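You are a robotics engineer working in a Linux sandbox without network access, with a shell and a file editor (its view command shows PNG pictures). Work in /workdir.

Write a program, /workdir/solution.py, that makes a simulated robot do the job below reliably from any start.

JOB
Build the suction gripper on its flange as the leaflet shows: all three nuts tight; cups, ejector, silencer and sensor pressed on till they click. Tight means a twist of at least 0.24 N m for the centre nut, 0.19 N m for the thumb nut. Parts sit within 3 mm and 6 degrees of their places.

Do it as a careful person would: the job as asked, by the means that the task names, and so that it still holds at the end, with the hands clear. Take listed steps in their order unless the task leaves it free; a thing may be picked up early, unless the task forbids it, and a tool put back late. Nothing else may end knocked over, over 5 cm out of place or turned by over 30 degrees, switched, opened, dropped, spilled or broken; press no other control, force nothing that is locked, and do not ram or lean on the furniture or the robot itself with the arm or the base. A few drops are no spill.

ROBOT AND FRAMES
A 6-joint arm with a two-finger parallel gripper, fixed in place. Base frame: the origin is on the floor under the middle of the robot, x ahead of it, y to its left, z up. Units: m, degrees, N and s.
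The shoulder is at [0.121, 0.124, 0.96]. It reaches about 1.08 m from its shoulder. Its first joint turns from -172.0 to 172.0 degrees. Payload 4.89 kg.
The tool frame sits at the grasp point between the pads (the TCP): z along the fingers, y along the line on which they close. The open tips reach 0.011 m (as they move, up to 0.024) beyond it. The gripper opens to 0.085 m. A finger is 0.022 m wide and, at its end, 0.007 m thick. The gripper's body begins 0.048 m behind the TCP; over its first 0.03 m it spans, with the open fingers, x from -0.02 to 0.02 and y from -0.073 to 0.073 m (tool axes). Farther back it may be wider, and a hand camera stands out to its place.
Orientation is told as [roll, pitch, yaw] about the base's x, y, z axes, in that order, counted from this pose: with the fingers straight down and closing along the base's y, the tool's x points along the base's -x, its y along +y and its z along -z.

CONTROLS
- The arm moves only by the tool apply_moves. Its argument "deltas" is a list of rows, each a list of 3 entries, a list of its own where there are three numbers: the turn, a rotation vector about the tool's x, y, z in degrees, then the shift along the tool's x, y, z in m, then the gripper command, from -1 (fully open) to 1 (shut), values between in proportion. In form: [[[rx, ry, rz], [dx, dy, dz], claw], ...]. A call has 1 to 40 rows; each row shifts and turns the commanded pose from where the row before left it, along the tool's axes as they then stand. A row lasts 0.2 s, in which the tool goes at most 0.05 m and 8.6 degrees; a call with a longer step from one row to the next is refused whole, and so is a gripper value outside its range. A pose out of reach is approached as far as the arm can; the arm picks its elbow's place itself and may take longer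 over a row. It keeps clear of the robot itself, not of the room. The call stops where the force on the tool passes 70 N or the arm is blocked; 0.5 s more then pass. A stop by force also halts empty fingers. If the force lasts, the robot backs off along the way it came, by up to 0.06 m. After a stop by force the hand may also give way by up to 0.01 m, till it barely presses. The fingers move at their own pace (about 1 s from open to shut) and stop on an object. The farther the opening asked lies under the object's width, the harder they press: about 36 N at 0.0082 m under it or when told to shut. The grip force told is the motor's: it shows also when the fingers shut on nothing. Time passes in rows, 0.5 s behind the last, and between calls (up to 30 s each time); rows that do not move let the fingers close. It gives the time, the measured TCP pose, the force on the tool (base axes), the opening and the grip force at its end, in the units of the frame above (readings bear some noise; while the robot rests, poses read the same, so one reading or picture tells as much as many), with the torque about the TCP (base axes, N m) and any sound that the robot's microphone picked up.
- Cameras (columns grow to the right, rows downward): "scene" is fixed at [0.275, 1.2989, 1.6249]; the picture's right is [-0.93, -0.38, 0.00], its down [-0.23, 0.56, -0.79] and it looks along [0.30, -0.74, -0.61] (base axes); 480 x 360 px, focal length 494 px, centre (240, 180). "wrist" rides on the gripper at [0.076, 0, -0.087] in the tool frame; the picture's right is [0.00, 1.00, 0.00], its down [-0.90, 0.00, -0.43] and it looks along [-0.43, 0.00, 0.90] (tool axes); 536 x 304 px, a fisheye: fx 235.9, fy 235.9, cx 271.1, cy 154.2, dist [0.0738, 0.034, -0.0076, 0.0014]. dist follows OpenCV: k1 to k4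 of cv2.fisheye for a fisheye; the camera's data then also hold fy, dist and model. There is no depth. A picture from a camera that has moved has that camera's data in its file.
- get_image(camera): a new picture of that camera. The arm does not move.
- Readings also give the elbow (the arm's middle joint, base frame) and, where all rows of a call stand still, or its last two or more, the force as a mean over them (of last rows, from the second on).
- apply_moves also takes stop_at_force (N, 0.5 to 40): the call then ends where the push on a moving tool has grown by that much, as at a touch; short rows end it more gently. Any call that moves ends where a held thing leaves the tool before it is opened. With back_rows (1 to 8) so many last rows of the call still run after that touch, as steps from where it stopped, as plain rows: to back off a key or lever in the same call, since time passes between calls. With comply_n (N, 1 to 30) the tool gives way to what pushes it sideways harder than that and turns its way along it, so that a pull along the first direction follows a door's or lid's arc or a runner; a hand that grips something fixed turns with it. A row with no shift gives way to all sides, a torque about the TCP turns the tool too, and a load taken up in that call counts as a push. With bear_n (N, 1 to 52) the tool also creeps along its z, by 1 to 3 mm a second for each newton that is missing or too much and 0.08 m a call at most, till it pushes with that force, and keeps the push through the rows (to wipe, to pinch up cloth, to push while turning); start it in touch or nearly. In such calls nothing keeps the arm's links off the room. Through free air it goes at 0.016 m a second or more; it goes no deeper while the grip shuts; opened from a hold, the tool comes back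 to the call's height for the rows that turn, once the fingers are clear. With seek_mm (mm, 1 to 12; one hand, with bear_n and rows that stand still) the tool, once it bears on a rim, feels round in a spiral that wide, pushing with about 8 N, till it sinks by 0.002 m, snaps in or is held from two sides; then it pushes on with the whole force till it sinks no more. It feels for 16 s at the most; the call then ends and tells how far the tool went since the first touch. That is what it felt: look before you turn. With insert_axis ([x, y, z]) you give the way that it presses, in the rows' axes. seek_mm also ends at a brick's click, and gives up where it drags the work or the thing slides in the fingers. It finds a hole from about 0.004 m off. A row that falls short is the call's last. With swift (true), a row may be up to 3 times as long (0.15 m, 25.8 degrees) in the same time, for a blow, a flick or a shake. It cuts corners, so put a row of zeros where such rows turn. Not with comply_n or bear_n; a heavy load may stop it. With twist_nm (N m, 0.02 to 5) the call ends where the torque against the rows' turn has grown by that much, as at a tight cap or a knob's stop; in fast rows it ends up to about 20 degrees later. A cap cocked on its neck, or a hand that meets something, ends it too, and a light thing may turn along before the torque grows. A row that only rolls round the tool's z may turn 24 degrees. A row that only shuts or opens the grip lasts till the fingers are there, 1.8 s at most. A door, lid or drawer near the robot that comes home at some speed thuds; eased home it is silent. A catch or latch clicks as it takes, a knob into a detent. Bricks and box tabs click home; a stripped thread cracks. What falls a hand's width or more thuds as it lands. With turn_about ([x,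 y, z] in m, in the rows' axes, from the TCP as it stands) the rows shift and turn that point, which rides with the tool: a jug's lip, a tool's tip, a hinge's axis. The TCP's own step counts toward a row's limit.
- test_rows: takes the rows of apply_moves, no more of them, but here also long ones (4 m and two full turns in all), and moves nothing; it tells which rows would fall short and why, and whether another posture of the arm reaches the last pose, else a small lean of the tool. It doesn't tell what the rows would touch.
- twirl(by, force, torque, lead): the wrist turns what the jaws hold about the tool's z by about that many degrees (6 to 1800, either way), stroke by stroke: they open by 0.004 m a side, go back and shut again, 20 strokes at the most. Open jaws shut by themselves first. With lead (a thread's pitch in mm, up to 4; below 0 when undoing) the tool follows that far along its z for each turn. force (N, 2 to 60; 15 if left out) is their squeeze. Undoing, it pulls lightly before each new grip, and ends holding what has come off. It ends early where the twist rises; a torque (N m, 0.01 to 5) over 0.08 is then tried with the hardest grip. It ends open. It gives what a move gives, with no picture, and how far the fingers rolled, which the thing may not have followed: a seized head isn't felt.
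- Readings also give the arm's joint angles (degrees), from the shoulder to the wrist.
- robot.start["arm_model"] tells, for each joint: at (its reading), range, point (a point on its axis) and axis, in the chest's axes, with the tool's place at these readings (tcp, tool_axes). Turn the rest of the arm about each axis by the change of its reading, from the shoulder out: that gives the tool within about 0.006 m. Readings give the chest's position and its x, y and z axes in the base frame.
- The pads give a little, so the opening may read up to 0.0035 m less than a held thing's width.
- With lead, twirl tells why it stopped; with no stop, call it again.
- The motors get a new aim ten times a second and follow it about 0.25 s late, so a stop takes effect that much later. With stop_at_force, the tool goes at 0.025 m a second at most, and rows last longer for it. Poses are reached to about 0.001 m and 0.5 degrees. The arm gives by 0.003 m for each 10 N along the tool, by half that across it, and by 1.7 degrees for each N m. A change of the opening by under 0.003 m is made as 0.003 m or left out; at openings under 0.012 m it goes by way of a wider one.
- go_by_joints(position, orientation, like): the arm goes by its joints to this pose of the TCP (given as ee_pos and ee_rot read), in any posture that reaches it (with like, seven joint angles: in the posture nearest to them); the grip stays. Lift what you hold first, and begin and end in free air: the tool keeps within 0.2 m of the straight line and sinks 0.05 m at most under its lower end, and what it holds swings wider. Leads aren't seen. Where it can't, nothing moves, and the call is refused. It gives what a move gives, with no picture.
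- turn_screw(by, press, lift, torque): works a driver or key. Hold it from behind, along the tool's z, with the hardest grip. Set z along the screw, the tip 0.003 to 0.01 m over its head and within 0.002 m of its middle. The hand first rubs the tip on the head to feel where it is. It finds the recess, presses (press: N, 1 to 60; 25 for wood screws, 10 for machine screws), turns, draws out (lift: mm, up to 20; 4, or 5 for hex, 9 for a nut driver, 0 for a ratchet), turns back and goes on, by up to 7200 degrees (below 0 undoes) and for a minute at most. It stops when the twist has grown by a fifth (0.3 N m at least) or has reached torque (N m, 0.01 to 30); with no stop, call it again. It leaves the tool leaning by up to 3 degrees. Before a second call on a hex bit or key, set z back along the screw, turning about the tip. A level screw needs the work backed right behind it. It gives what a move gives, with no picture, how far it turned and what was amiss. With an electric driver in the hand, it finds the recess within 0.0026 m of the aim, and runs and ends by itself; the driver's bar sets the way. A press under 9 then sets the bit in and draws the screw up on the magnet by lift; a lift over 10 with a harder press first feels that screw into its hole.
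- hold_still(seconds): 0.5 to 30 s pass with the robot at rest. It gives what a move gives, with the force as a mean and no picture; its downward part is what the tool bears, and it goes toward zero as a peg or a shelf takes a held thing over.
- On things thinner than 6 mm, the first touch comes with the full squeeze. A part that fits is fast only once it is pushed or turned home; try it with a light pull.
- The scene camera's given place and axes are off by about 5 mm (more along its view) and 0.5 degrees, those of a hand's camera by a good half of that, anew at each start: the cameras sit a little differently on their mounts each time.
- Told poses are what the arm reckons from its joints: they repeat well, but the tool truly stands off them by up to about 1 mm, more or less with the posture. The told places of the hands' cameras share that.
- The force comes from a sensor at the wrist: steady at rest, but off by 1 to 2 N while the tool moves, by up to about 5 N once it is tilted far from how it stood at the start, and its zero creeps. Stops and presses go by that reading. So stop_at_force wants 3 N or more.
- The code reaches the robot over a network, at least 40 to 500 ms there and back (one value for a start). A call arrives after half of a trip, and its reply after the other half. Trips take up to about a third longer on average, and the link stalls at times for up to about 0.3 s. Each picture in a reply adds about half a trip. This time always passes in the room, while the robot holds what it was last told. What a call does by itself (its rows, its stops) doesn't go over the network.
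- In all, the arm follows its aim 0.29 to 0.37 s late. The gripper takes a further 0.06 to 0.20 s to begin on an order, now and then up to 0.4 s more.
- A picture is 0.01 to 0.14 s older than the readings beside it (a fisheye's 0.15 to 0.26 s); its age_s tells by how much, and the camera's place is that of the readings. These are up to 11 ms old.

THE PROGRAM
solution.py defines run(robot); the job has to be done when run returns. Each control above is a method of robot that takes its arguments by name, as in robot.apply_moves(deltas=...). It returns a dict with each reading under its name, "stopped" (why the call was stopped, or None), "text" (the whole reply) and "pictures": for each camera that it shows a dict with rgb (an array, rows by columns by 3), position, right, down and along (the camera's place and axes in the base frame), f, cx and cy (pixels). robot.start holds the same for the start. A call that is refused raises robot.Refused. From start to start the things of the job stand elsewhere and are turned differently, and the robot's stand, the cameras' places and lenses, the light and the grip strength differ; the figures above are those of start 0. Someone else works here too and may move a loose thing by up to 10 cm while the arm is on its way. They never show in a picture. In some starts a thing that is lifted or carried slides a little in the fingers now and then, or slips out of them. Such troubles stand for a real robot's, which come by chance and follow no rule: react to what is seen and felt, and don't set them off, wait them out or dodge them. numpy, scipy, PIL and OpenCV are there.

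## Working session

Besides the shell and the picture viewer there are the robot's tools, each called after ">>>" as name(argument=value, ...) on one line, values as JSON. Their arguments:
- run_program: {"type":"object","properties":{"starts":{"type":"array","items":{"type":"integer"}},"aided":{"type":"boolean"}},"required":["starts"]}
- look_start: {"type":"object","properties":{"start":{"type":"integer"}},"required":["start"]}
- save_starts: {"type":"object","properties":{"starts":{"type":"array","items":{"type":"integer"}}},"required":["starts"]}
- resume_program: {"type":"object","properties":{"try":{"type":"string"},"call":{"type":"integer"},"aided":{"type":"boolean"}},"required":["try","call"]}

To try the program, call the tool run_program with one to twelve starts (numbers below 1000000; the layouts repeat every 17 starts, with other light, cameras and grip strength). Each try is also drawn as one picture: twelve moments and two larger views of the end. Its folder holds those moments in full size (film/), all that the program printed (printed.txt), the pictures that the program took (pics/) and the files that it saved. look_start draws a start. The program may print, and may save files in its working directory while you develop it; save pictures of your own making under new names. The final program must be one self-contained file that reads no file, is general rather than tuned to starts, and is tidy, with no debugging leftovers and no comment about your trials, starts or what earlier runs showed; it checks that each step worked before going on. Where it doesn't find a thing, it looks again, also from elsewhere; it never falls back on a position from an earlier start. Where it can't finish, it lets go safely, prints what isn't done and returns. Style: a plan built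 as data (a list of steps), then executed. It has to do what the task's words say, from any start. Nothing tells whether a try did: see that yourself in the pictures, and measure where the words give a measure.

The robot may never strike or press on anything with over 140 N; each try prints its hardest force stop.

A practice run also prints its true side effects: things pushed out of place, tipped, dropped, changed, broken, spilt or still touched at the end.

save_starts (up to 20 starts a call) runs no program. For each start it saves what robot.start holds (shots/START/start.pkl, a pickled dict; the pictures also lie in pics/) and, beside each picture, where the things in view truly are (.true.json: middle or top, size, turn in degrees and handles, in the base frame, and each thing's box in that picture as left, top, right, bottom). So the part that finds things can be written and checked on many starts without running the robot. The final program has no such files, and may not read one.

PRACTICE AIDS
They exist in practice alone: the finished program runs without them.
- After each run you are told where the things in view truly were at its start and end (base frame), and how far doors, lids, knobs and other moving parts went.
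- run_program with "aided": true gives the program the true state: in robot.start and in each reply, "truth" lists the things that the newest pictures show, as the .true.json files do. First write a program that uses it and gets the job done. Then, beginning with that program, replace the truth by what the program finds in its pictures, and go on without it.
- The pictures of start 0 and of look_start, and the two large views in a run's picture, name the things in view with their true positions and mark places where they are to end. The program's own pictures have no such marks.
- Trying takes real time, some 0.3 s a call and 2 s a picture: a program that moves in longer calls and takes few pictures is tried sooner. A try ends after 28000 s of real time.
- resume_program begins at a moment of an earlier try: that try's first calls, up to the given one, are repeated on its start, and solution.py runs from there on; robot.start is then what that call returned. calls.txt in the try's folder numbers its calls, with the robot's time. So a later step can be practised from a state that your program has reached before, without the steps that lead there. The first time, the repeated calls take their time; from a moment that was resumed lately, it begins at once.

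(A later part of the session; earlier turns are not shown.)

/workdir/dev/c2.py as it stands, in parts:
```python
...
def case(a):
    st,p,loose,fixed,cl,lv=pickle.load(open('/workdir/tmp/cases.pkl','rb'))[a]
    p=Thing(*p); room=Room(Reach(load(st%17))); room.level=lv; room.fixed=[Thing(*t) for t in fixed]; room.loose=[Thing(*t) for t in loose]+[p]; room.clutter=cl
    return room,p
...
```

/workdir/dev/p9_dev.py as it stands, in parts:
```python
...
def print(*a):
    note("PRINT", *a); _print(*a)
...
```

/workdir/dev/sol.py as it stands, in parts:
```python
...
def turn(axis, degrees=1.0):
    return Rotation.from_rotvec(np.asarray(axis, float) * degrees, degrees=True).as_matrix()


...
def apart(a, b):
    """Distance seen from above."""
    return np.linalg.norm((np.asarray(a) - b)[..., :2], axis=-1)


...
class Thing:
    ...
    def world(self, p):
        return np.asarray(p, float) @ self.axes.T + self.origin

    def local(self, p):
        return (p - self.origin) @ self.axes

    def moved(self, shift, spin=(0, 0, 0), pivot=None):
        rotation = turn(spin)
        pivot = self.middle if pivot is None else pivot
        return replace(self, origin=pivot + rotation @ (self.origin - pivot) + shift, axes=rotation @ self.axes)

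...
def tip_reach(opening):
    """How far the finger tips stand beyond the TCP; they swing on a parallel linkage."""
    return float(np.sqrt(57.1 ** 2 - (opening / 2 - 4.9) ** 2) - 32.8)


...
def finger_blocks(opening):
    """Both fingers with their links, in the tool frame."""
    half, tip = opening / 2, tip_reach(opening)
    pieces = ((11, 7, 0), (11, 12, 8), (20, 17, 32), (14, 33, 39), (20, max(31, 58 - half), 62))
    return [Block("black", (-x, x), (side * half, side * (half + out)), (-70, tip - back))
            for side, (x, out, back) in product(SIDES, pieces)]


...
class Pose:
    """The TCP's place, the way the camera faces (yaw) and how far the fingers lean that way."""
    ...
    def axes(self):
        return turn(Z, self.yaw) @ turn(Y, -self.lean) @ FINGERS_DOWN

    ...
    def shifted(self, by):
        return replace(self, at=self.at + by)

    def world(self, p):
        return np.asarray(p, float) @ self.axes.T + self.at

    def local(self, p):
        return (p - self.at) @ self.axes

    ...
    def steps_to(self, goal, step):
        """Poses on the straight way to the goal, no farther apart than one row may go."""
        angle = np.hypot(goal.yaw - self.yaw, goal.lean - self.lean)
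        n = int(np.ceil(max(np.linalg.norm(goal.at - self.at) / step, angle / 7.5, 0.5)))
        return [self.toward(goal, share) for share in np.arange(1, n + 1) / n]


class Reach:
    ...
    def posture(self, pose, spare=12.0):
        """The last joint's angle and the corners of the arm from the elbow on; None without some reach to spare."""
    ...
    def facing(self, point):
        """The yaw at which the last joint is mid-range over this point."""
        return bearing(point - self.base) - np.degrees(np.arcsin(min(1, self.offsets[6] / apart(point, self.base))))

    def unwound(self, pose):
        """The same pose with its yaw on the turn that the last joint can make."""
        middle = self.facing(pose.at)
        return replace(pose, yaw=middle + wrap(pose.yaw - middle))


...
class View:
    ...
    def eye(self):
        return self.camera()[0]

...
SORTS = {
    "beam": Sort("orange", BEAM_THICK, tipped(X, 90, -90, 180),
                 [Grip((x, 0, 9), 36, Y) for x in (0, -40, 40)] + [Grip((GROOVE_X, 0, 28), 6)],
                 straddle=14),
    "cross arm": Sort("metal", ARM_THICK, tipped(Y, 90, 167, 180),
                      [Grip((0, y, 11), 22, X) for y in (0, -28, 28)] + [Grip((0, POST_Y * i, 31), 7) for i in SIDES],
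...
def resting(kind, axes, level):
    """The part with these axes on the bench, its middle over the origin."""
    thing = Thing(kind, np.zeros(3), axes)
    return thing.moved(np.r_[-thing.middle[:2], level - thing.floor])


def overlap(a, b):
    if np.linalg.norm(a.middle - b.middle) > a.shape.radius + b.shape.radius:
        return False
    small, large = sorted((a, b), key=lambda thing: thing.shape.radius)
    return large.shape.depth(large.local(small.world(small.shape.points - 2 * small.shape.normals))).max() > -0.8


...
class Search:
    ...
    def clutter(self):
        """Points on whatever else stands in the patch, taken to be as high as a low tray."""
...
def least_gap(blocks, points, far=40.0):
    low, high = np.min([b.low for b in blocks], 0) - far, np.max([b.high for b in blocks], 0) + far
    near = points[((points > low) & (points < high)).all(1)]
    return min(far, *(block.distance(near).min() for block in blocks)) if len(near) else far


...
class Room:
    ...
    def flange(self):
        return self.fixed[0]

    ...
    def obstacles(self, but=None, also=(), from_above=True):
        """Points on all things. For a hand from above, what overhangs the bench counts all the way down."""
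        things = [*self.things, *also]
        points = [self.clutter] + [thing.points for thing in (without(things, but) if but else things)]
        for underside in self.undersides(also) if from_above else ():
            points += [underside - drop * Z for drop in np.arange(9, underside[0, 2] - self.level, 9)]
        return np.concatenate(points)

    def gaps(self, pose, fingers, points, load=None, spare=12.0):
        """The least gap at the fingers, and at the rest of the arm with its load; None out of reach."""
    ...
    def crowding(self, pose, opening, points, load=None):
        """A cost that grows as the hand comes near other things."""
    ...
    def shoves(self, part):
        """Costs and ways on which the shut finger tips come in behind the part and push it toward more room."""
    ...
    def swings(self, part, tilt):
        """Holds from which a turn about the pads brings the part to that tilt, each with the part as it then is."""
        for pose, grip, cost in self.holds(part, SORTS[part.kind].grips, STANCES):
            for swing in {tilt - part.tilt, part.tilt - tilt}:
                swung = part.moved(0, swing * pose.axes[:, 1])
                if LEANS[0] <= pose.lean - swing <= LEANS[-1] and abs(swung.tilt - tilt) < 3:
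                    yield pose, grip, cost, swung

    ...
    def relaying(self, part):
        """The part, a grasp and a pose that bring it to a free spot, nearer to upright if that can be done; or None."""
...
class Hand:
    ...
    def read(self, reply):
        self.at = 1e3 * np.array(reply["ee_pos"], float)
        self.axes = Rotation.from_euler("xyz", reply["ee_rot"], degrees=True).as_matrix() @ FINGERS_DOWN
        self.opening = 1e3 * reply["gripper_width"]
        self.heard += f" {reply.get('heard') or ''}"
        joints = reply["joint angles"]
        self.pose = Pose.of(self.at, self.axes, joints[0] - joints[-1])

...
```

View /workdir/tmp/a.png

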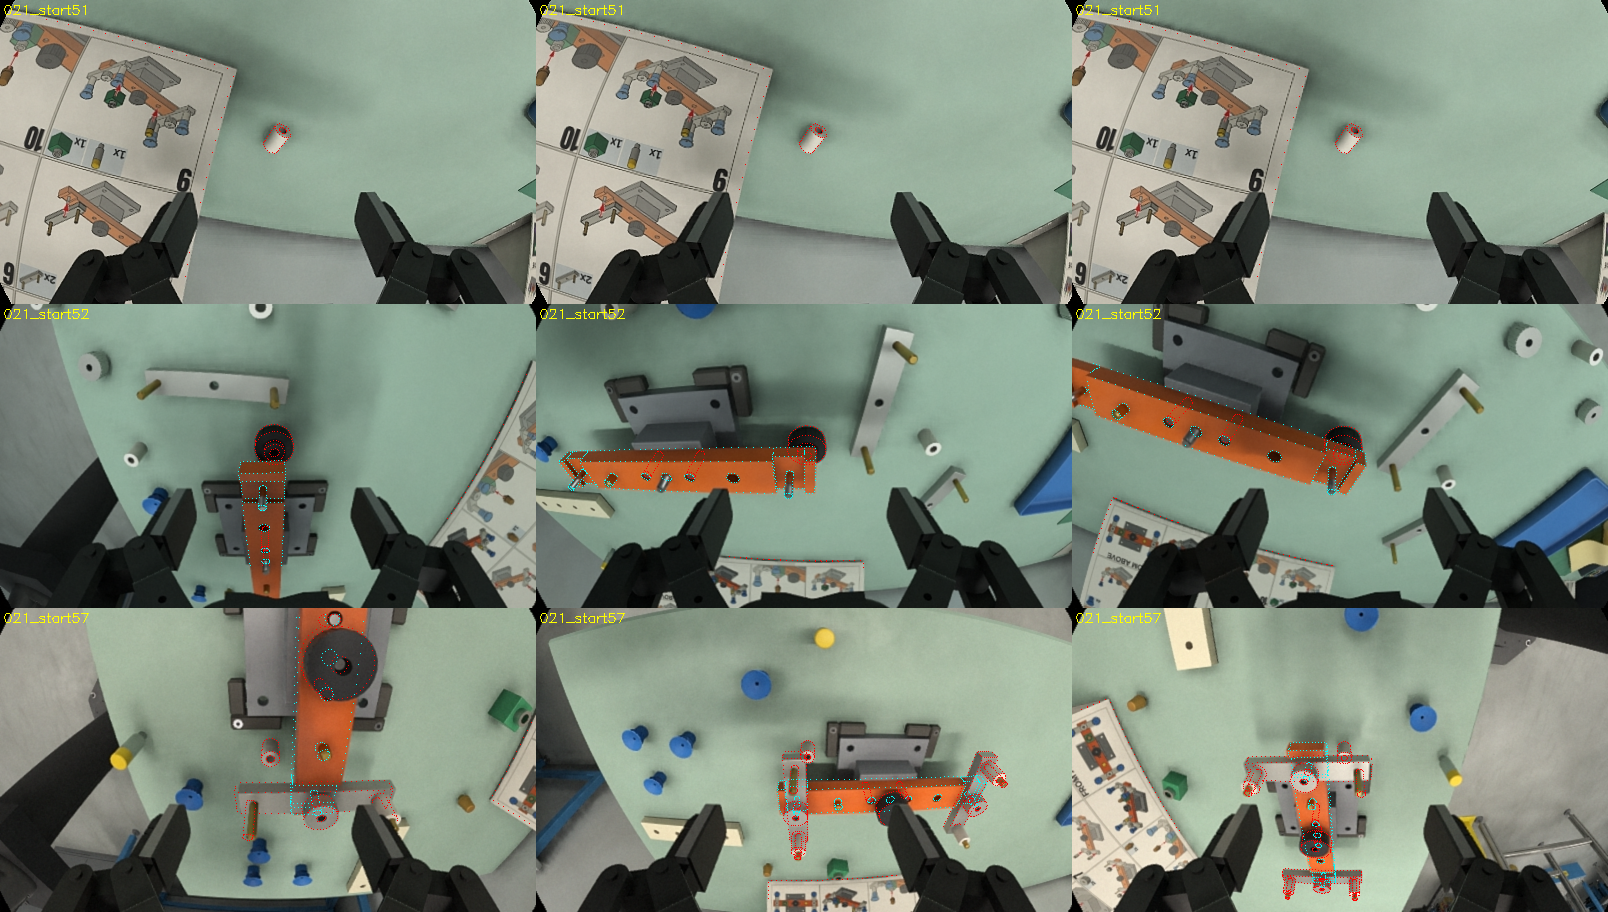

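```bash
cd /workdir/dev; cat > t.py <<'E'
from c2 import *
room,p=case('021_start51'); F=room.flange; R=room.reach
print(R.base,R.upper,R.fore,R.wrist,R.hand,R.offsets, apart(p.middle,R.base), F.local(room.fixed[2].origin), room.fixed[2].yaw-F.yaw, F.yaw, R.facing(p.middle))
pts=room.obstacles(p)
for pose,grip,cost,sw in room.swings(p,90):
    if pose.lean>=0 and pose.lean%8==0: print(round(pose.yaw),pose.lean,grip.centre,R.posture(pose) is not None,room.gaps(pose,finger_blocks(23),pts),room.crowding(pose,23,pts))
E
python t.py; grep -n "PRINT" ../runs/021_start51/log.txt | head -12; sed -n 125,148p ../runs/021_start51/log.txt | cut -c1-140
```

```text
[6.000e+01 1.000e-01 9.598e+02] 424.96052958439344 391.9627727344354 99.97026000000004 242.02697 [  0.      138.01134 138.01134   6.99798   7.06719 134.03277 134.04573] 1042.8323732102028 [ 42.43694702 228.11478001   0.        ] -1.4220043991594764 -90.00617497634344 21.882558761341716
-6 0 (0, 0, 15) False None inf
-6 8 (0, 0, 15) False None inf
-6 16 (0, 0, 15) False None inf
-6 24 (0, 0, 15) False None inf
-6 32 (0, 0, 15) False None inf
-6 40 (0, 0, 15) False None inf
-6 0 (0, 0, 15) False None inf
-6 0 (0, 0, 15) False None inf
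174 0 (0, 0, 15) False None inf
174 8 (0, 0, 15) False None inf
174 16 (0, 0, 15) False None inf
174 24 (0, 0, 15) False None inf
174 32 (0, 0, 15) False None inf
174 40 (0, 0, 15) False None inf
174 0 (0, 0, 15) False None inf
174 0 (0, 0, 15) False None inf
-96 0 (0, 0, 12) False None inf
-96 8 (0, 0, 12) False None inf
-96 16 (0, 0, 12) False None inf
-96 24 (0, 0, 12) False None inf
-96 32 (0, 0, 12) False None inf
-96 40 (0, 0, 12) False None inf
-96 0 (0, 0, 12) False None inf
-96 0 (0, 0, 12) False None inf
84 0 (0, 0, 12) False None inf
84 8 (0, 0, 12) False None inf
84 16 (0, 0, 12) False None inf
84 24 (0, 0, 12) False None inf
84 32 (0, 0, 12) False None inf
84 40 (0, 0, 12) False None inf
84 0 (0, 0, 12) False None inf
84 0 (0, 0, 12) False None inf
24:210 PRINT beam: the cup slipped out of the fingers (forced)
64:659 PRINT right cross arm: the cross arm slipped out of the fingers (forced)
102:1278 PRINT far left sleeve: the sleeve slipped out of the fingers (forced)
122:1438 PRINT far right sleeve: the sleeve slipped out of the fingers
128:1501 PRINT far right sleeve: there is no way to take the sleeve
134:1567 PRINT far right sleeve: there is no way to take the sleeve
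140:1633 PRINT far right sleeve: there is no way to take the sleeve
146:1697 PRINT far right sleeve: there is no way to take the sleeve
152:1761 PRINT far right sleeve: there is no way to take the sleeve
158:1830 PRINT far right sleeve: there is no way to take the sleeve
164:1893 PRINT far right sleeve: there is no way to take the sleeve
170:1959 PRINT far right sleeve: there is no way to take the sleeve
1485   rough [975.2,509.3,750.6] 123 0.28
1501   examined [969.6,509.9,748.1] 90 121:0.00 59:0.00 0:0.03 0:0.02 90:0.13
1501   LOSE <sleeve [957.9,511.2,748.] t90>
1501 PRINT far right sleeve: there is no way to take the sleeve
1501   RECOVER None
1510   HUNT sleeve [969.6,509.9,740.1] 200 200
1551   rough [976.1,509.,750.2] 124 0.29
1567   examined [969.5,509.9,748.1] 90 119:0.00 61:0.00 0:0.02 0:0.02 90:0.14
1567   LOSE <sleeve [957.8,511.1,748.] t90>
1567 PRINT far right sleeve: there is no way to take the sleeve
1567   RECOVER None
1577   HUNT sleeve [969.5,509.9,740.1] 200 200
1618   rough [976.2,509.4,749.5] 122 0.29
1633   examined [969.4,510.,748.1] 90 117:0.00 63:0.00 0:0.03 0:0.03 90:0.14
1633   LOSE <sleeve [957.7,511.2,748.] t90>
1633 PRINT far right sleeve: there is no way to take the sleeve
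1633   RECOVER None
1642   HUNT sleeve [969.4,510.,740.1] 200 200
1681   rough [975.9,508.9,749.9] 124 0.28
1697   examined [969.8,509.9,748.1] 90 119:0.00 61:0.00 0:0.03 0:0.02 90:0.14
1697   LOSE <sleeve [958.,511.,748.] t90>
1697 PRINT far right sleeve: there is no way to take the sleeve
1697   RECOVER None
1706   HUNT sleeve [969.8,509.9,740.1] 200 200
```

```bash
cd /workdir; python - <<'E'
import glob,re
for f in sorted(glob.glob('runs/0[12]*/log.txt')):
    L=open(f).read().splitlines()
    for i,l in enumerate(L):
        if 'slipped out' in l and 'forced' not in l:
            g=[x for x in L[:i] if ' grip ' in x]
            lose=[x for x in L[max(0,i-3):i] if 'LOSE' in x]
            ex=[x for x in L[i:i+25] if 'examined' in x and 'None' not in x][:1]
            print(f[5:16], 'grip@',g[-1].split()[0] if g else '', lose[-1] if lose else l, '->', ex[0][:50].split('examined')[1] if ex else '')
E
```

```text
012_start1/ grip@ 1047 1054   LOSE <cup [528.8,340.7,800.5] t1> -> 
012_start1/ grip@ 1114 1122   LOSE <cup [552.2,274.2,800.8] t0> -> 
012_start1/ grip@ 1279 1286   LOSE <cup [536.4,320.1,801.5] t1> -> 
012_start2/ grip@ 92 98   LOSE <pin [584.2,256.,806.2] t0> -> 
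012_start3/ grip@ 79 86   LOSE <pin [639.1,193.7,799.8] t0> -> 
012_start3/ grip@ 370 378   LOSE <beam [517.6,273.1,809.7] t0> -> 
012_start4/ grip@ 77 84   LOSE <pin [579.,474.8,799.2] t0> -> 
012_start4/ grip@ 106 112   LOSE <pin [584.9,408.,806.7] t0> -> 
015_start1/ grip@ 77 83   LOSE <pin [635.9,306.5,820.] t0> ->  [622.8,307.7,788.4] 90 80:0.20 100:
015_start1/ grip@ 206 212   LOSE <pin [709.1,163.6,801.6] t0> ->  [700.4,145.1,744.4] 90 98:0.28 82:0
015_start1/ grip@ 387 398   LOSE <beam [633.9,285.6,837.4] t0> -> 
015_start2/ grip@ 84 93   LOSE <pin [584.4,256.9,807.3] t0> ->  [598.2,259.9,752.7] 20 20:0.00 160:
015_start3/ grip@ 204 212   LOSE <pin [586.2,308.7,807.3] t0> ->  [583.9,303.,756.7] 7 7:0.00 173:0.0
015_start4/ grip@ 72 79   LOSE <pin [584.1,409.2,805.6] t0> ->  [582.4,393.4,796.9] 0 10:0.10 166:0
016_start2/ grip@ 87 94   LOSE <pin [549.2,223.8,799.2] t0> -> 
016_start3/ grip@ 78 87   LOSE <pin [584.2,304.4,807.] t0> -> 
016_start3/ grip@ 305 308   LOSE <pin [545.6,162.5,832.2] t1> -> 
016_start4/ grip@ 76 82   LOSE <pin [588.1,406.8,807.5] t0> -> 
016_start4/ grip@ 357 365   LOSE <pin [585.1,364.5,807.2] t0> -> 
016_start4/ grip@ 457 463   LOSE <beam [585.4,388.2,836.6] t0> ->  [586.2,386.3,800.4] 0 0:0.09 174:0.
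016_start5/ grip@ 75 83   LOSE <pin [436.8,-481.3,799.] t0> -> 
016_start6/ grip@ 86 95   LOSE <pin [636.8,355.5,807.1] t0> ->  [610.2,429.8,743.6] 90 90:0.18 90:0
016_start6/ grip@ 241 250   LOSE <pin [633.6,313.3,807.] t0> ->  [644.,319.2,787.6] 90 89:0.35 92:0.
016_start7/ grip@ 76 84   LOSE <pin [634.2,-146.3,806.3] t0> ->  [648.5,-39.,743.1] 90 94:0.20 91:0.
016_start7/ grip@ 212 219   LOSE <pin [626.2,-222.9,798.8] t0> ->  [625.1,-222.5,753.] 0 12:0.23 167:0
016_start7/ grip@ 373 380   LOSE <beam [636.2,-166.8,836.5] t0> ->  [741.8,-136.1,756.2] 0 120:0.02 68:
017_start2/ grip@ 86 95   LOSE <pin [583.7,255.6,807.] t0> ->  [593.8,255.9,787.5] 90 89:0.31 90:0
017_start2/ grip@ 230 236   LOSE <pin [532.6,112.,799.6] t0> ->  [540.4,125.4,743.5] 90 91:0.21 87:0
017_start2/ grip@ 307 314   LOSE <pin [583.9,13.4,818.8] t0> ->  [584.4,-38.9,743.5] 90 90:0.23 91:0
017_start2/ grip@ 463 470   LOSE <beam [584.3,234.,836.5] t0> -> 
017_start3/ grip@ 76 84   LOSE <pin [584.5,304.8,817.1] t0> ->  [571.3,412.3,743.9] 90 92:0.28 87:0
017_start3/ grip@ 208 216   LOSE <pin [584.9,264.4,807.4] t0> ->  [608.2,157.2,743.9] 90 90:0.10 88:0
017_start3/ grip@ 827 838   LOSE <beam [585.5,285.,837.8] t0> -> 
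017_start5/ grip@ 75 81   LOSE <pin [438.6,-481.7,799.3] t0> ->  [437.9,-481.5,767.3] 0 2:0.27 175:0
017_start5/ grip@ 188 195   LOSE <pin [386.3,-557.8,799.1] t0> ->  [293.7,-603.3,743.4] 90 88:0.34 92:
017_start5/ grip@ 378 385   LOSE <beam [474.5,-496.4,836.6] t0> ->  [546.5,-566.9,756.5] 0 89:0.06 92:0
017_start6/ grip@ 88 94   LOSE <pin [596.1,181.8,799.9] t0> ->  [588.9,169.9,743.4] 90 90:0.36 89:0
017_start6/ grip@ 230 239   LOSE <pin [636.2,314.1,806.3] t0> ->  [629.2,324.2,787.4] 90 97:0.30 85:0
017_start6/ grip@ 473 480   LOSE <beam [637.7,334.2,836.4] t0> ->  [743.8,339.5,756.5] 0 91:0.06 90:0.
017_start8/ grip@ 85 91   LOSE <pin [659.2,248.1,799.6] t0> ->  [703.,260.5,743.6] 90 86:0.11 90:0.
017_start8/ grip@ 386 396   LOSE <pin [586.8,213.7,806.] t0> ->  [575.7,215.4,787.6] 90 88:0.30 92:0
017_start8/ grip@ 654 661   LOSE <beam [658.,255.4,811.1] t1> ->  [666.1,251.4,756.7] 0 13:0.08 164:0
017_start9/ grip@ 78 87   LOSE <pin [586.9,356.9,806.7] t0> ->  [574.5,356.3,787.7] 90 92:0.27 89:0
017_start9/ grip@ 210 217   LOSE <pin [717.2,85.,799.3] t0> ->  [717.5,82.8,770.8] 178 2:0.14 178:0
017_start9/ grip@ 350 356   LOSE <beam [623.8,375.1,809.7] t0> ->  [713.4,375.1,756.8] 0 141:0.03 43:0
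018_start0/ grip@ 268 276   LOSE <centre nut [687.6,288.2,837.2] t0> ->  [873.9,239.5,758.] 90 91:0.33 88:0.
018_start0/ grip@ 659 669   LOSE <cross arm [686.2,183.9,841.7] t1> ->  [734.7,209.1,805.9] 119 119:0.15 69
018_start0/ grip@ 702 709   LOSE <thumb nut [682.6,408.1,839.4] t0> ->  [734.7,209.1,805.9] 119 119:0.15 69
018_start10 grip@ 148 149   LOSE <cross arm [732.7,452.5,808.8] t0> -> 
018_start10 grip@ 320 327   LOSE <centre nut [634.7,332.9,835.7] t0> ->  [458.5,267.5,750.7] 180 161:0.00 34
018_start10 grip@ 762 768   LOSE <cross arm [518.4,497.5,809.4] t0> ->  [497.2,494.7,750.7] 90 90:0.22 89:0
018_start11 grip@ 242 248   LOSE <centre nut [590.3,159.1,839.3] t0> ->  [515.9,-19.,758.6] 62 114:0.15 62:0
018_start11 grip@ 697 704   LOSE <cross arm [584.9,392.,840.2] t0> ->  [568.4,499.5,761.8] 0 0:0.31 27:0.1
018_start11 grip@ 809 814   LOSE <cross arm [566.2,487.8,809.1] t0> ->  [565.3,488.1,761.8] 0 0:0.27 25:0.0
018_start11 grip@ 1438 1443   LOSE <sleeve [466.3,585.8,810.1] t0> ->  [465.2,586.,751.3] 0 0:0.34 180:0.
018_start12 grip@ 734 743   LOSE <thumb nut [637.1,181.4,840.5] t0> ->  [630.1,209.9,808.] 180 115:0.13 71:
018_start12 grip@ 1078 1084   LOSE <sleeve [682.2,393.1,862.5] t0> ->  [631.5,467.2,748.] 90 90:0.41 90:0
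018_start12 grip@ 1107 1115   LOSE <sleeve [582.6,387.4,863.] t0> ->  [631.5,467.2,748.] 90 90:0.41 90:0
018_start12 grip@ 1308 1316   LOSE <sleeve [585.1,177.6,862.7] t1> ->  [579.2,201.7,748.] 90 92:0.37 88:0
019_start36 grip@ 734 736   LOSE <thumb nut [596.4,466.7,809.9] t1> ->  [593.9,472.7,747.4] 0 137:0.18 37:0
019_start37 grip@ 1312 1316   LOSE <cup [633.3,176.9,862.3] t0> ->  [691.1,217.8,752.4] 180 180:0.35 1
019_start38 grip@ 1056 1059   LOSE <cup [637.3,489.7,863.] t0> ->  [721.2,456.6,752.5] 180 180:0.30 9
019_start38 grip@ 1330 1332   LOSE <ejector [445.2,213.3,812.3] t0> ->  [445.6,212.,757.] 0 1:0.22 2:0.18 
019_start44 grip@ 570 572   LOSE <cross arm [477.4,586.5,809.6] t0> -> 
019_start44 grip@ 1150 1154   LOSE <sleeve [584.4,505.1,862.1] t1> ->  [710.8,679.9,751.6] 0 0:0.30 180:0
020_start35 grip@ 222 226   LOSE <sleeve [646.3,483.6,809.3] t0> ->  [660.8,432.5,750.8] 0 0:0.41 180:0.
020_start35 grip@ 807 812   LOSE <thumb nut [635.7,388.8,865.4] t0> ->  [473.,399.4,747.] 180 18:0.19 179:0
020_start35 grip@ 1536 1538   LOSE <thumb nut [795.6,273.7,821.5] t90> ->  [857.7,421.6,747.] 180 19:0.19 162
020_start42 grip@ 1602 1606   LOSE <ejector [458.1,-3.5,883.1] t0> -> 
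020_start47 grip@ 1627 1629   LOSE <silencer [890.8,-103.2,810.5] t0> -> 
021_start49 grip@ 330 332   LOSE <thumb nut [557.6,372.6,808.7] t0> ->  [553.7,366.9,748.] 0 1:0.11 162:0.0
021_start49 grip@ 656 657   LOSE <beam [731.2,277.7,810.2] t0> -> 
021_start50 grip@ 752 754   LOSE <cross arm [593.5,537.3,810.] t0> ->  [588.1,525.5,762.2] 0 0:0.21 11:0.1
021_start51 grip@ 1436 1438   LOSE <sleeve [947.2,511.6,809.4] t0> ->  [969.6,509.9,748.1] 90 121:0.00 59
021_start64 grip@ 343 347   LOSE <sleeve [554.5,464.4,809.3] t0> ->  [591.4,488.7,751.2] 0 0:0.30 180:0.
021_start64 grip@ 415 417   LOSE <beam [845.3,216.5,809.4] t0> ->  [677.9,266.3,810.4] 0 139:0.08 29:0
```

```bash
cd /workdir/dev; cat sub.py; sed -n 112,124p ../runs/021_start51/log.txt | cut -c1-140; cat > mc.py <<'E'
from c2 import *
import multiprocessing as mp
def one(i):
    rng=np.random.default_rng(i)
    room,p=case('021_start57'); F=room.flange
    room.loose=[]; room.clutter=room.clutter[apart(room.clutter,F.origin)>200]
    kind=rng.choice(['sleeve','sleeve','cup','cup','thumb nut','ejector','silencer','sensor'])
    rests=[np.eye(3)]+SORTS[kind].fallen
    while True:
        ax=turn(Z,rng.uniform(0,360))@rests[rng.integers(len(rests))]
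        at=F.world((rng.choice([-1,1])*rng.uniform(70,135),rng.uniform(-75,75),0))
        p=resting(kind,ax,room.level).moved(at*(1,1,0))
        if not any(overlap(p,o) for o in room.fixed): break
    room.loose=[p]
    t=time.time(); w=room.relaying(p); s=None if w else min((o[0] for o in room.shoves(p)),default=np.inf)
    return i,str(kind),p.tilt,F.local(p.middle)[:2].round(),w and round(w[1].cost),s and round(s,0),round(time.time()-t)
if __name__=='__main__':
    with mp.Pool(2) as P: R=P.map(one,range(int(sys.argv[1])),1)
    for r in R: print(*r)
    print('relay',sum(r[4] is not None for r in R),'shove',[sum(r[5] is not None and r[5]<c for r in R) for c in (60,70,80,90,100)],'of',len(R))
E
OMP_NUM_THREADS=1 OPENBLAS_NUM_THREADS=1 python mc.py 70
```

```text
def sub(fn,*pairs):
    s=open(fn).read()
    for a,b in pairs:
        assert s.count(a)>=1,(fn,a)
        s=s.replace(a,b)
    open(fn,'w').write(s)
1385   confirm sleeve <sleeve [706.4,559.3,740.1] t0> [-0.5,-0.4,0.] 0.74
1394   grip sleeve <G L0 c0> w 14.80 off [-0.3,0.2,-0.3]
1407     seek [1.2,-0.9,-33.1] w 14.80 F [-0.1,-0.9,2.3]  stopped in row 3: it sank and 
1407   lowered [1.4,-0.5,-0.1] w 14.80
1419   feel sleeve 0.10 
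1419 STEP far right sleeve
1425   confirm sleeve <sleeve [946.9,511.1,740.1] t0> [0.4,-0.1,0.] 0.75
1436   grip sleeve <G L36 c15> w 15.30 off [0.4,-0.4,0.3]
1438     stopped stopped in row 4: the held thing left the tool; the commanded pose is now the measured one
1438   LOSE <sleeve [947.2,511.6,809.4] t0>
1438 PRINT far right sleeve: the sleeve slipped out of the fingers
1438   RECOVER None
1443   HUNT sleeve [947.3,511.7,740.1] 200 200
0 silencer 0 [117.   7.] 20 None 3
1 cup 78 [-132.  -28.] None 11.0 8
2 silencer 0 [-76.  15.] None 96.0 4
3 silencer 0 [-108.  -61.] 18 None 4
4 ejector 90 [-101.  -10.] None 74.0 7
5 ejector 90 [-89. -67.] 49 None 1
6 cup 78 [94. 73.] 56 None 2
7 sensor 180 [123.  45.] 21 None 6
8 ejector 90 [-121.   55.] None 41.0 7
9 cup 180 [-121.   32.] None 47.0 11
10 silencer 180 [80.  2.] None 138.0 9
11 sleeve 0 [103.  24.] None 47.0 16
12 thumb nut 0 [-82. -23.] None 101.0 7
13 sensor 180 [-87. -63.] 40 None 6
14 sleeve 90 [-126.   21.] None 21.0 9
15 sensor 90 [92. -6.] None 87.0 5
16 thumb nut 90 [93. 18.] None 86.0 6
17 ejector 90 [-94. -43.] 35 None 2
18 sensor 90 [118.  61.] 46 None 1
19 thumb nut 0 [105. -28.] 53 None 4
20 sensor 0 [-134.   29.] 21 None 5
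21 cup 78 [114.  74.] None 8.0 9
22 silencer 97 [112.  -6.] 29 None 2
23 sleeve 0 [-84.  32.] None 64.0 14
24 cup 0 [103.  10.] 51 None 3
25 thumb nut 0 [-94. -75.] 19 None 4
26 silencer 97 [-116.   47.] None 39.0 7
27 sleeve 90 [91. 65.] 41 None 2
28 ejector 90 [-132.    5.] None 16.0 7
29 sensor 0 [-87. -56.] 27 None 4
30 sleeve 0 [-109.   42.] 50 None 8
31 thumb nut 180 [101.  27.] None 60.0 11
32 sensor 0 [-91.  28.] None 69.0 5
33 sensor 90 [87. 13.] None 101.0 6
34 sleeve 0 [-112.   -2.] 48 None 7
35 sleeve 0 [132. -60.] 13 None 11
36 cup 0 [-96.  27.] None 76.0 7
37 sleeve 90 [-116.  -27.] None 18.0 8
38 sleeve 0 [-111.   65.] 20 None 8
39 sensor 90 [90. 12.] None 95.0 6
40 thumb nut 180 [92. 15.] None 88.0 11
41 ejector 90 [124.  52.] None 12.0 8
42 sleeve 90 [-115.  -61.] 19 None 2
43 thumb nut 90 [125.  13.] None 14.0 9
44 ejector 0 [133. -51.] 17 None 1
45 sensor 90 [123.   2.] None 16.0 9
46 thumb nut 180 [110.  65.] 18 None 6
47 sleeve 0 [126.   2.] 18 None 9
48 sleeve 0 [115.  23.] 22 None 10
49 sleeve 0 [-111.   23.] None 71.0 12
50 silencer 180 [133. -39.] 19 None 10
51 cup 180 [-84.  43.] None 62.0 9
52 sensor 90 [101. -57.] 31 None 1
53 silencer 0 [131. -59.] 14 None 5
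54 cup 0 [108. -62.] 14 None 4
55 sensor 0 [132. -65.] 5 None 3
56 cup 180 [117.   7.] 21 None 6
57 sleeve 90 [ 92. -16.] None 81.0 7
58 thumb nut 0 [84. 52.] 60 None 3
59 silencer 97 [ 95. -47.] None 17.0 8
60 sleeve 0 [134.  54.] 14 None 14
61 cup 78 [-116.  -10.] 56 None 2
62 cup 78 [89. 29.] None 92.0 6
63 cup 77 [103. -45.] 52 None 1
64 thumb nut 180 [-91.  54.] 58 None 5
65 sleeve 0 [-85.  66.] 18 None 14
66 sensor 0 [104. -54.] 30 None 4
67 silencer 97 [-89.  15.] None 116.0 5
68 cup 78 [-111.   71.] 33 None 2
69 sleeve 90 [118.  -4.] 38 None 2
relay 39 shove [np.int64(13), np.int64(17), np.int64(20), np.int64(24), np.int64(27)] of 70
```

```bash
cd /workdir/dev; cat > mc2.py <<'E'
from c2 import *
import multiprocessing as mp
def shoves(self, part, SH, leans, sides, offs, opens, hstep):
    filled, bare = self.obstacles(), self.obstacles(part, from_above=False)
    solid, plan = KDTree(bare[bare[:, 2] > part.floor + 0.5]), KDTree(filled[:, :2])
    best=(np.inf,)
    for heading in self.flange.yaw + np.arange(0, 360, hstep):
        way = turn(Z, heading) @ X
        now, *later = (solid.query(part.points + far * way)[0].min() for far in np.linspace(0, SH, 6))
        if min(later) < min(2.5, 0.7 * now): continue
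        e=self.flange.local(part.middle+SH*way)
        if not (abs(e[0])>108 or abs(e[1])>50): continue
        for side, lean, off,(op,fs) in product(sides, leans, offs, opens):
            pose = Pose(np.zeros(3), heading + side, lean)
            tips = pose.world([(x, y, tip_reach(op)) for x, y in product((-11, 11), (-7, 7) if not op else (fs*op/2,fs*(op/2+7)))])
            start = self.reach.unwound(pose.shifted(np.r_[(part.middle - tips.mean(0))[:2], part.floor + 2 - tips[:, 2].min()]+off*np.cross(Z,way)))
            if least_gap(finger_blocks(op), start.local(part.points)) > -2: continue
            n=0
            while least_gap(finger_blocks(op), start.local(part.points)) < 3 and n<40:
                start = start.shifted(-2 * way); n+=1
            if n==40: continue
            entry, end = start.shifted(-75 * pose.axes[:, 2]), start.shifted((SH + 3) * way)
            cost=self.crowding(entry,op,filled)
            worst=0
            for on_way in [start,end]+entry.steps_to(start, 15) + start.steps_to(end, 15):
                if cost+worst>=best[0]: break
                worst=max(worst,self.crowding(on_way, op, bare))
            if cost+worst<best[0]: best=(round(cost+worst),round(heading-self.flange.yaw),side,lean,off,op,fs)
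    return best
def one(i):
    rng=np.random.default_rng(i)
    room,p=case('021_start57'); F=room.flange
    room.loose=[]; room.clutter=room.clutter[apart(room.clutter,F.origin)>200]
    kind=rng.choice(['sleeve','sleeve','cup','cup','thumb nut','ejector','silencer','sensor'])
    rests=[np.eye(3)]+SORTS[kind].fallen
    while True:
        ax=turn(Z,rng.uniform(0,360))@rests[rng.integers(len(rests))]
        at=F.world((rng.choice([-1,1])*rng.uniform(70,135),rng.uniform(-75,75),0))
        p=resting(kind,ax,room.level).moved(at*(1,1,0))
        if not any(overlap(p,o) for o in room.fixed): break
    room.loose=[p]
    L=(30,0,-30,-45,-60); S=(-90,90,180)
    t=time.time()
    return i,str(kind),p.tilt,F.local(p.middle)[:2].round(),shoves(room,p,55,L,S,[0],[(0,0)],22.5),shoves(room,p,25,L,S,[0],[(0,0)],22.5),shoves(room,p,25,(40,-45,-60),(-135,-90,90,135,180),[-10,0,10],[(0,0)],22.5),shoves(room,p,25,(40,0,-45,-60),(-135,-90,90,135,180),[0],[(85,1),(85,-1)],22.5),round(time.time()-t)
if __name__=='__main__':
    with mp.Pool(2) as P: R=P.map(one,[2,4,10,12,15,16,23,31,32,33,36,39,40,49,51,57,62,67],1)
    for r in R: print(*r)
E
OMP_NUM_THREADS=1 OPENBLAS_NUM_THREADS=1 python mc2.py
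```

```text
2 silencer 0 [-76.  15.] (79, 158, -90, -45, 0, 0, 0) (inf,) (inf,) (inf,) 2
4 ejector 90 [-101.  -10.] (54, 112, 90, -60, 0, 0, 0) (54, 112, 90, -60, 0, 0, 0) (16, 112, 90, -60, 10, 0, 0) (75, 112, 90, -60, 0, 85, -1) 17
10 silencer 180 [80.  2.] (135, 68, -90, -60, 0, 0, 0) (inf,) (inf,) (inf,) 2
12 thumb nut 0 [-82. -23.] (93, 158, 90, -60, 0, 0, 0) (inf,) (inf,) (inf,) 2
15 sensor 90 [92. -6.] (65, 68, -90, -60, 0, 0, 0) (192, 45, -90, -60, 0, 0, 0) (134, 45, -90, -45, -10, 0, 0) (129, 0, -135, -60, 0, 85, -1) 11
16 thumb nut 90 [93. 18.] (66, 90, -90, -60, 0, 0, 0) (85, 315, 90, -60, 0, 0, 0) (78, 315, 90, -45, 10, 0, 0) (102, 315, 90, -60, 0, 85, 1) 9
23 sleeve 0 [-84.  32.] (49, 158, -90, -45, 0, 0, 0) (133, 90, 90, -45, 0, 0, 0) (52, 180, -135, -45, -10, 0, 0) (47, 135, -90, -45, 0, 85, -1) 7
31 thumb nut 180 [101.  27.] (54, 292, 90, -45, 0, 0, 0) (40, 90, -90, -60, 0, 0, 0) (13, 292, 90, -45, 10, 0, 0) (30, 292, 90, -60, 0, 85, 1) 13
32 sensor 0 [-91.  28.] (60, 158, -90, -45, 0, 0, 0) (55, 158, -90, -45, 0, 0, 0) (44, 158, -90, -45, -10, 0, 0) (43, 180, -135, -45, 0, 85, -1) 11
33 sensor 90 [87. 13.] (79, 90, -90, -60, 0, 0, 0) (186, 0, 90, -45, 0, 0, 0) (144, 338, 90, -45, 10, 0, 0) (151, 0, 135, -45, 0, 85, 1) 7
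36 cup 0 [-96.  27.] (64, 158, -90, -45, 0, 0, 0) (54, 158, -90, -45, 0, 0, 0) (30, 225, 180, -60, -10, 0, 0) (39, 180, -135, -45, 0, 85, -1) 14
39 sensor 90 [90. 12.] (75, 90, -90, -60, 0, 0, 0) (151, 22, 90, -45, 0, 0, 0) (148, 338, 90, -45, 10, 0, 0) (167, 338, 90, -60, 0, 85, 1) 7
40 thumb nut 180 [92. 15.] (68, 90, -90, -60, 0, 0, 0) (85, 315, 90, -60, 0, 0, 0) (81, 315, 90, -45, 10, 0, 0) (116, 315, 90, -60, 0, 85, 1) 9
49 sleeve 0 [-111.   23.] (67, 112, 90, -60, 0, 0, 0) (67, 112, 90, -60, 0, 0, 0) (28, 90, -90, 40, 10, 0, 0) (54, 270, -90, -45, 0, 85, -1) 11
51 cup 180 [-84.  43.] (45, 158, -90, -45, 0, 0, 0) (45, 158, -90, -45, 0, 0, 0) (44, 180, -135, -45, -10, 0, 0) (39, 135, -90, -45, 0, 85, -1) 10
57 sleeve 90 [ 92. -16.] (61, 68, -90, -60, 0, 0, 0) (113, 338, -90, -45, 0, 0, 0) (76, 0, -135, -60, -10, 0, 0) (73, 0, -135, -60, 0, 85, -1) 9
62 cup 78 [89. 29.] (78, 90, -90, -60, 0, 0, 0) (78, 90, -90, -60, 0, 0, 0) (46, 90, -90, -60, -10, 0, 0) (60, 338, 180, -45, 0, 85, 1) 10
67 silencer 97 [-89.  15.] (99, 158, -90, -45, 0, 0, 0) (99, 158, -90, -45, 0, 0, 0) (99, 158, -90, -45, 0, 0, 0) (90, 180, -135, -60, 0, 85, -1) 6
```

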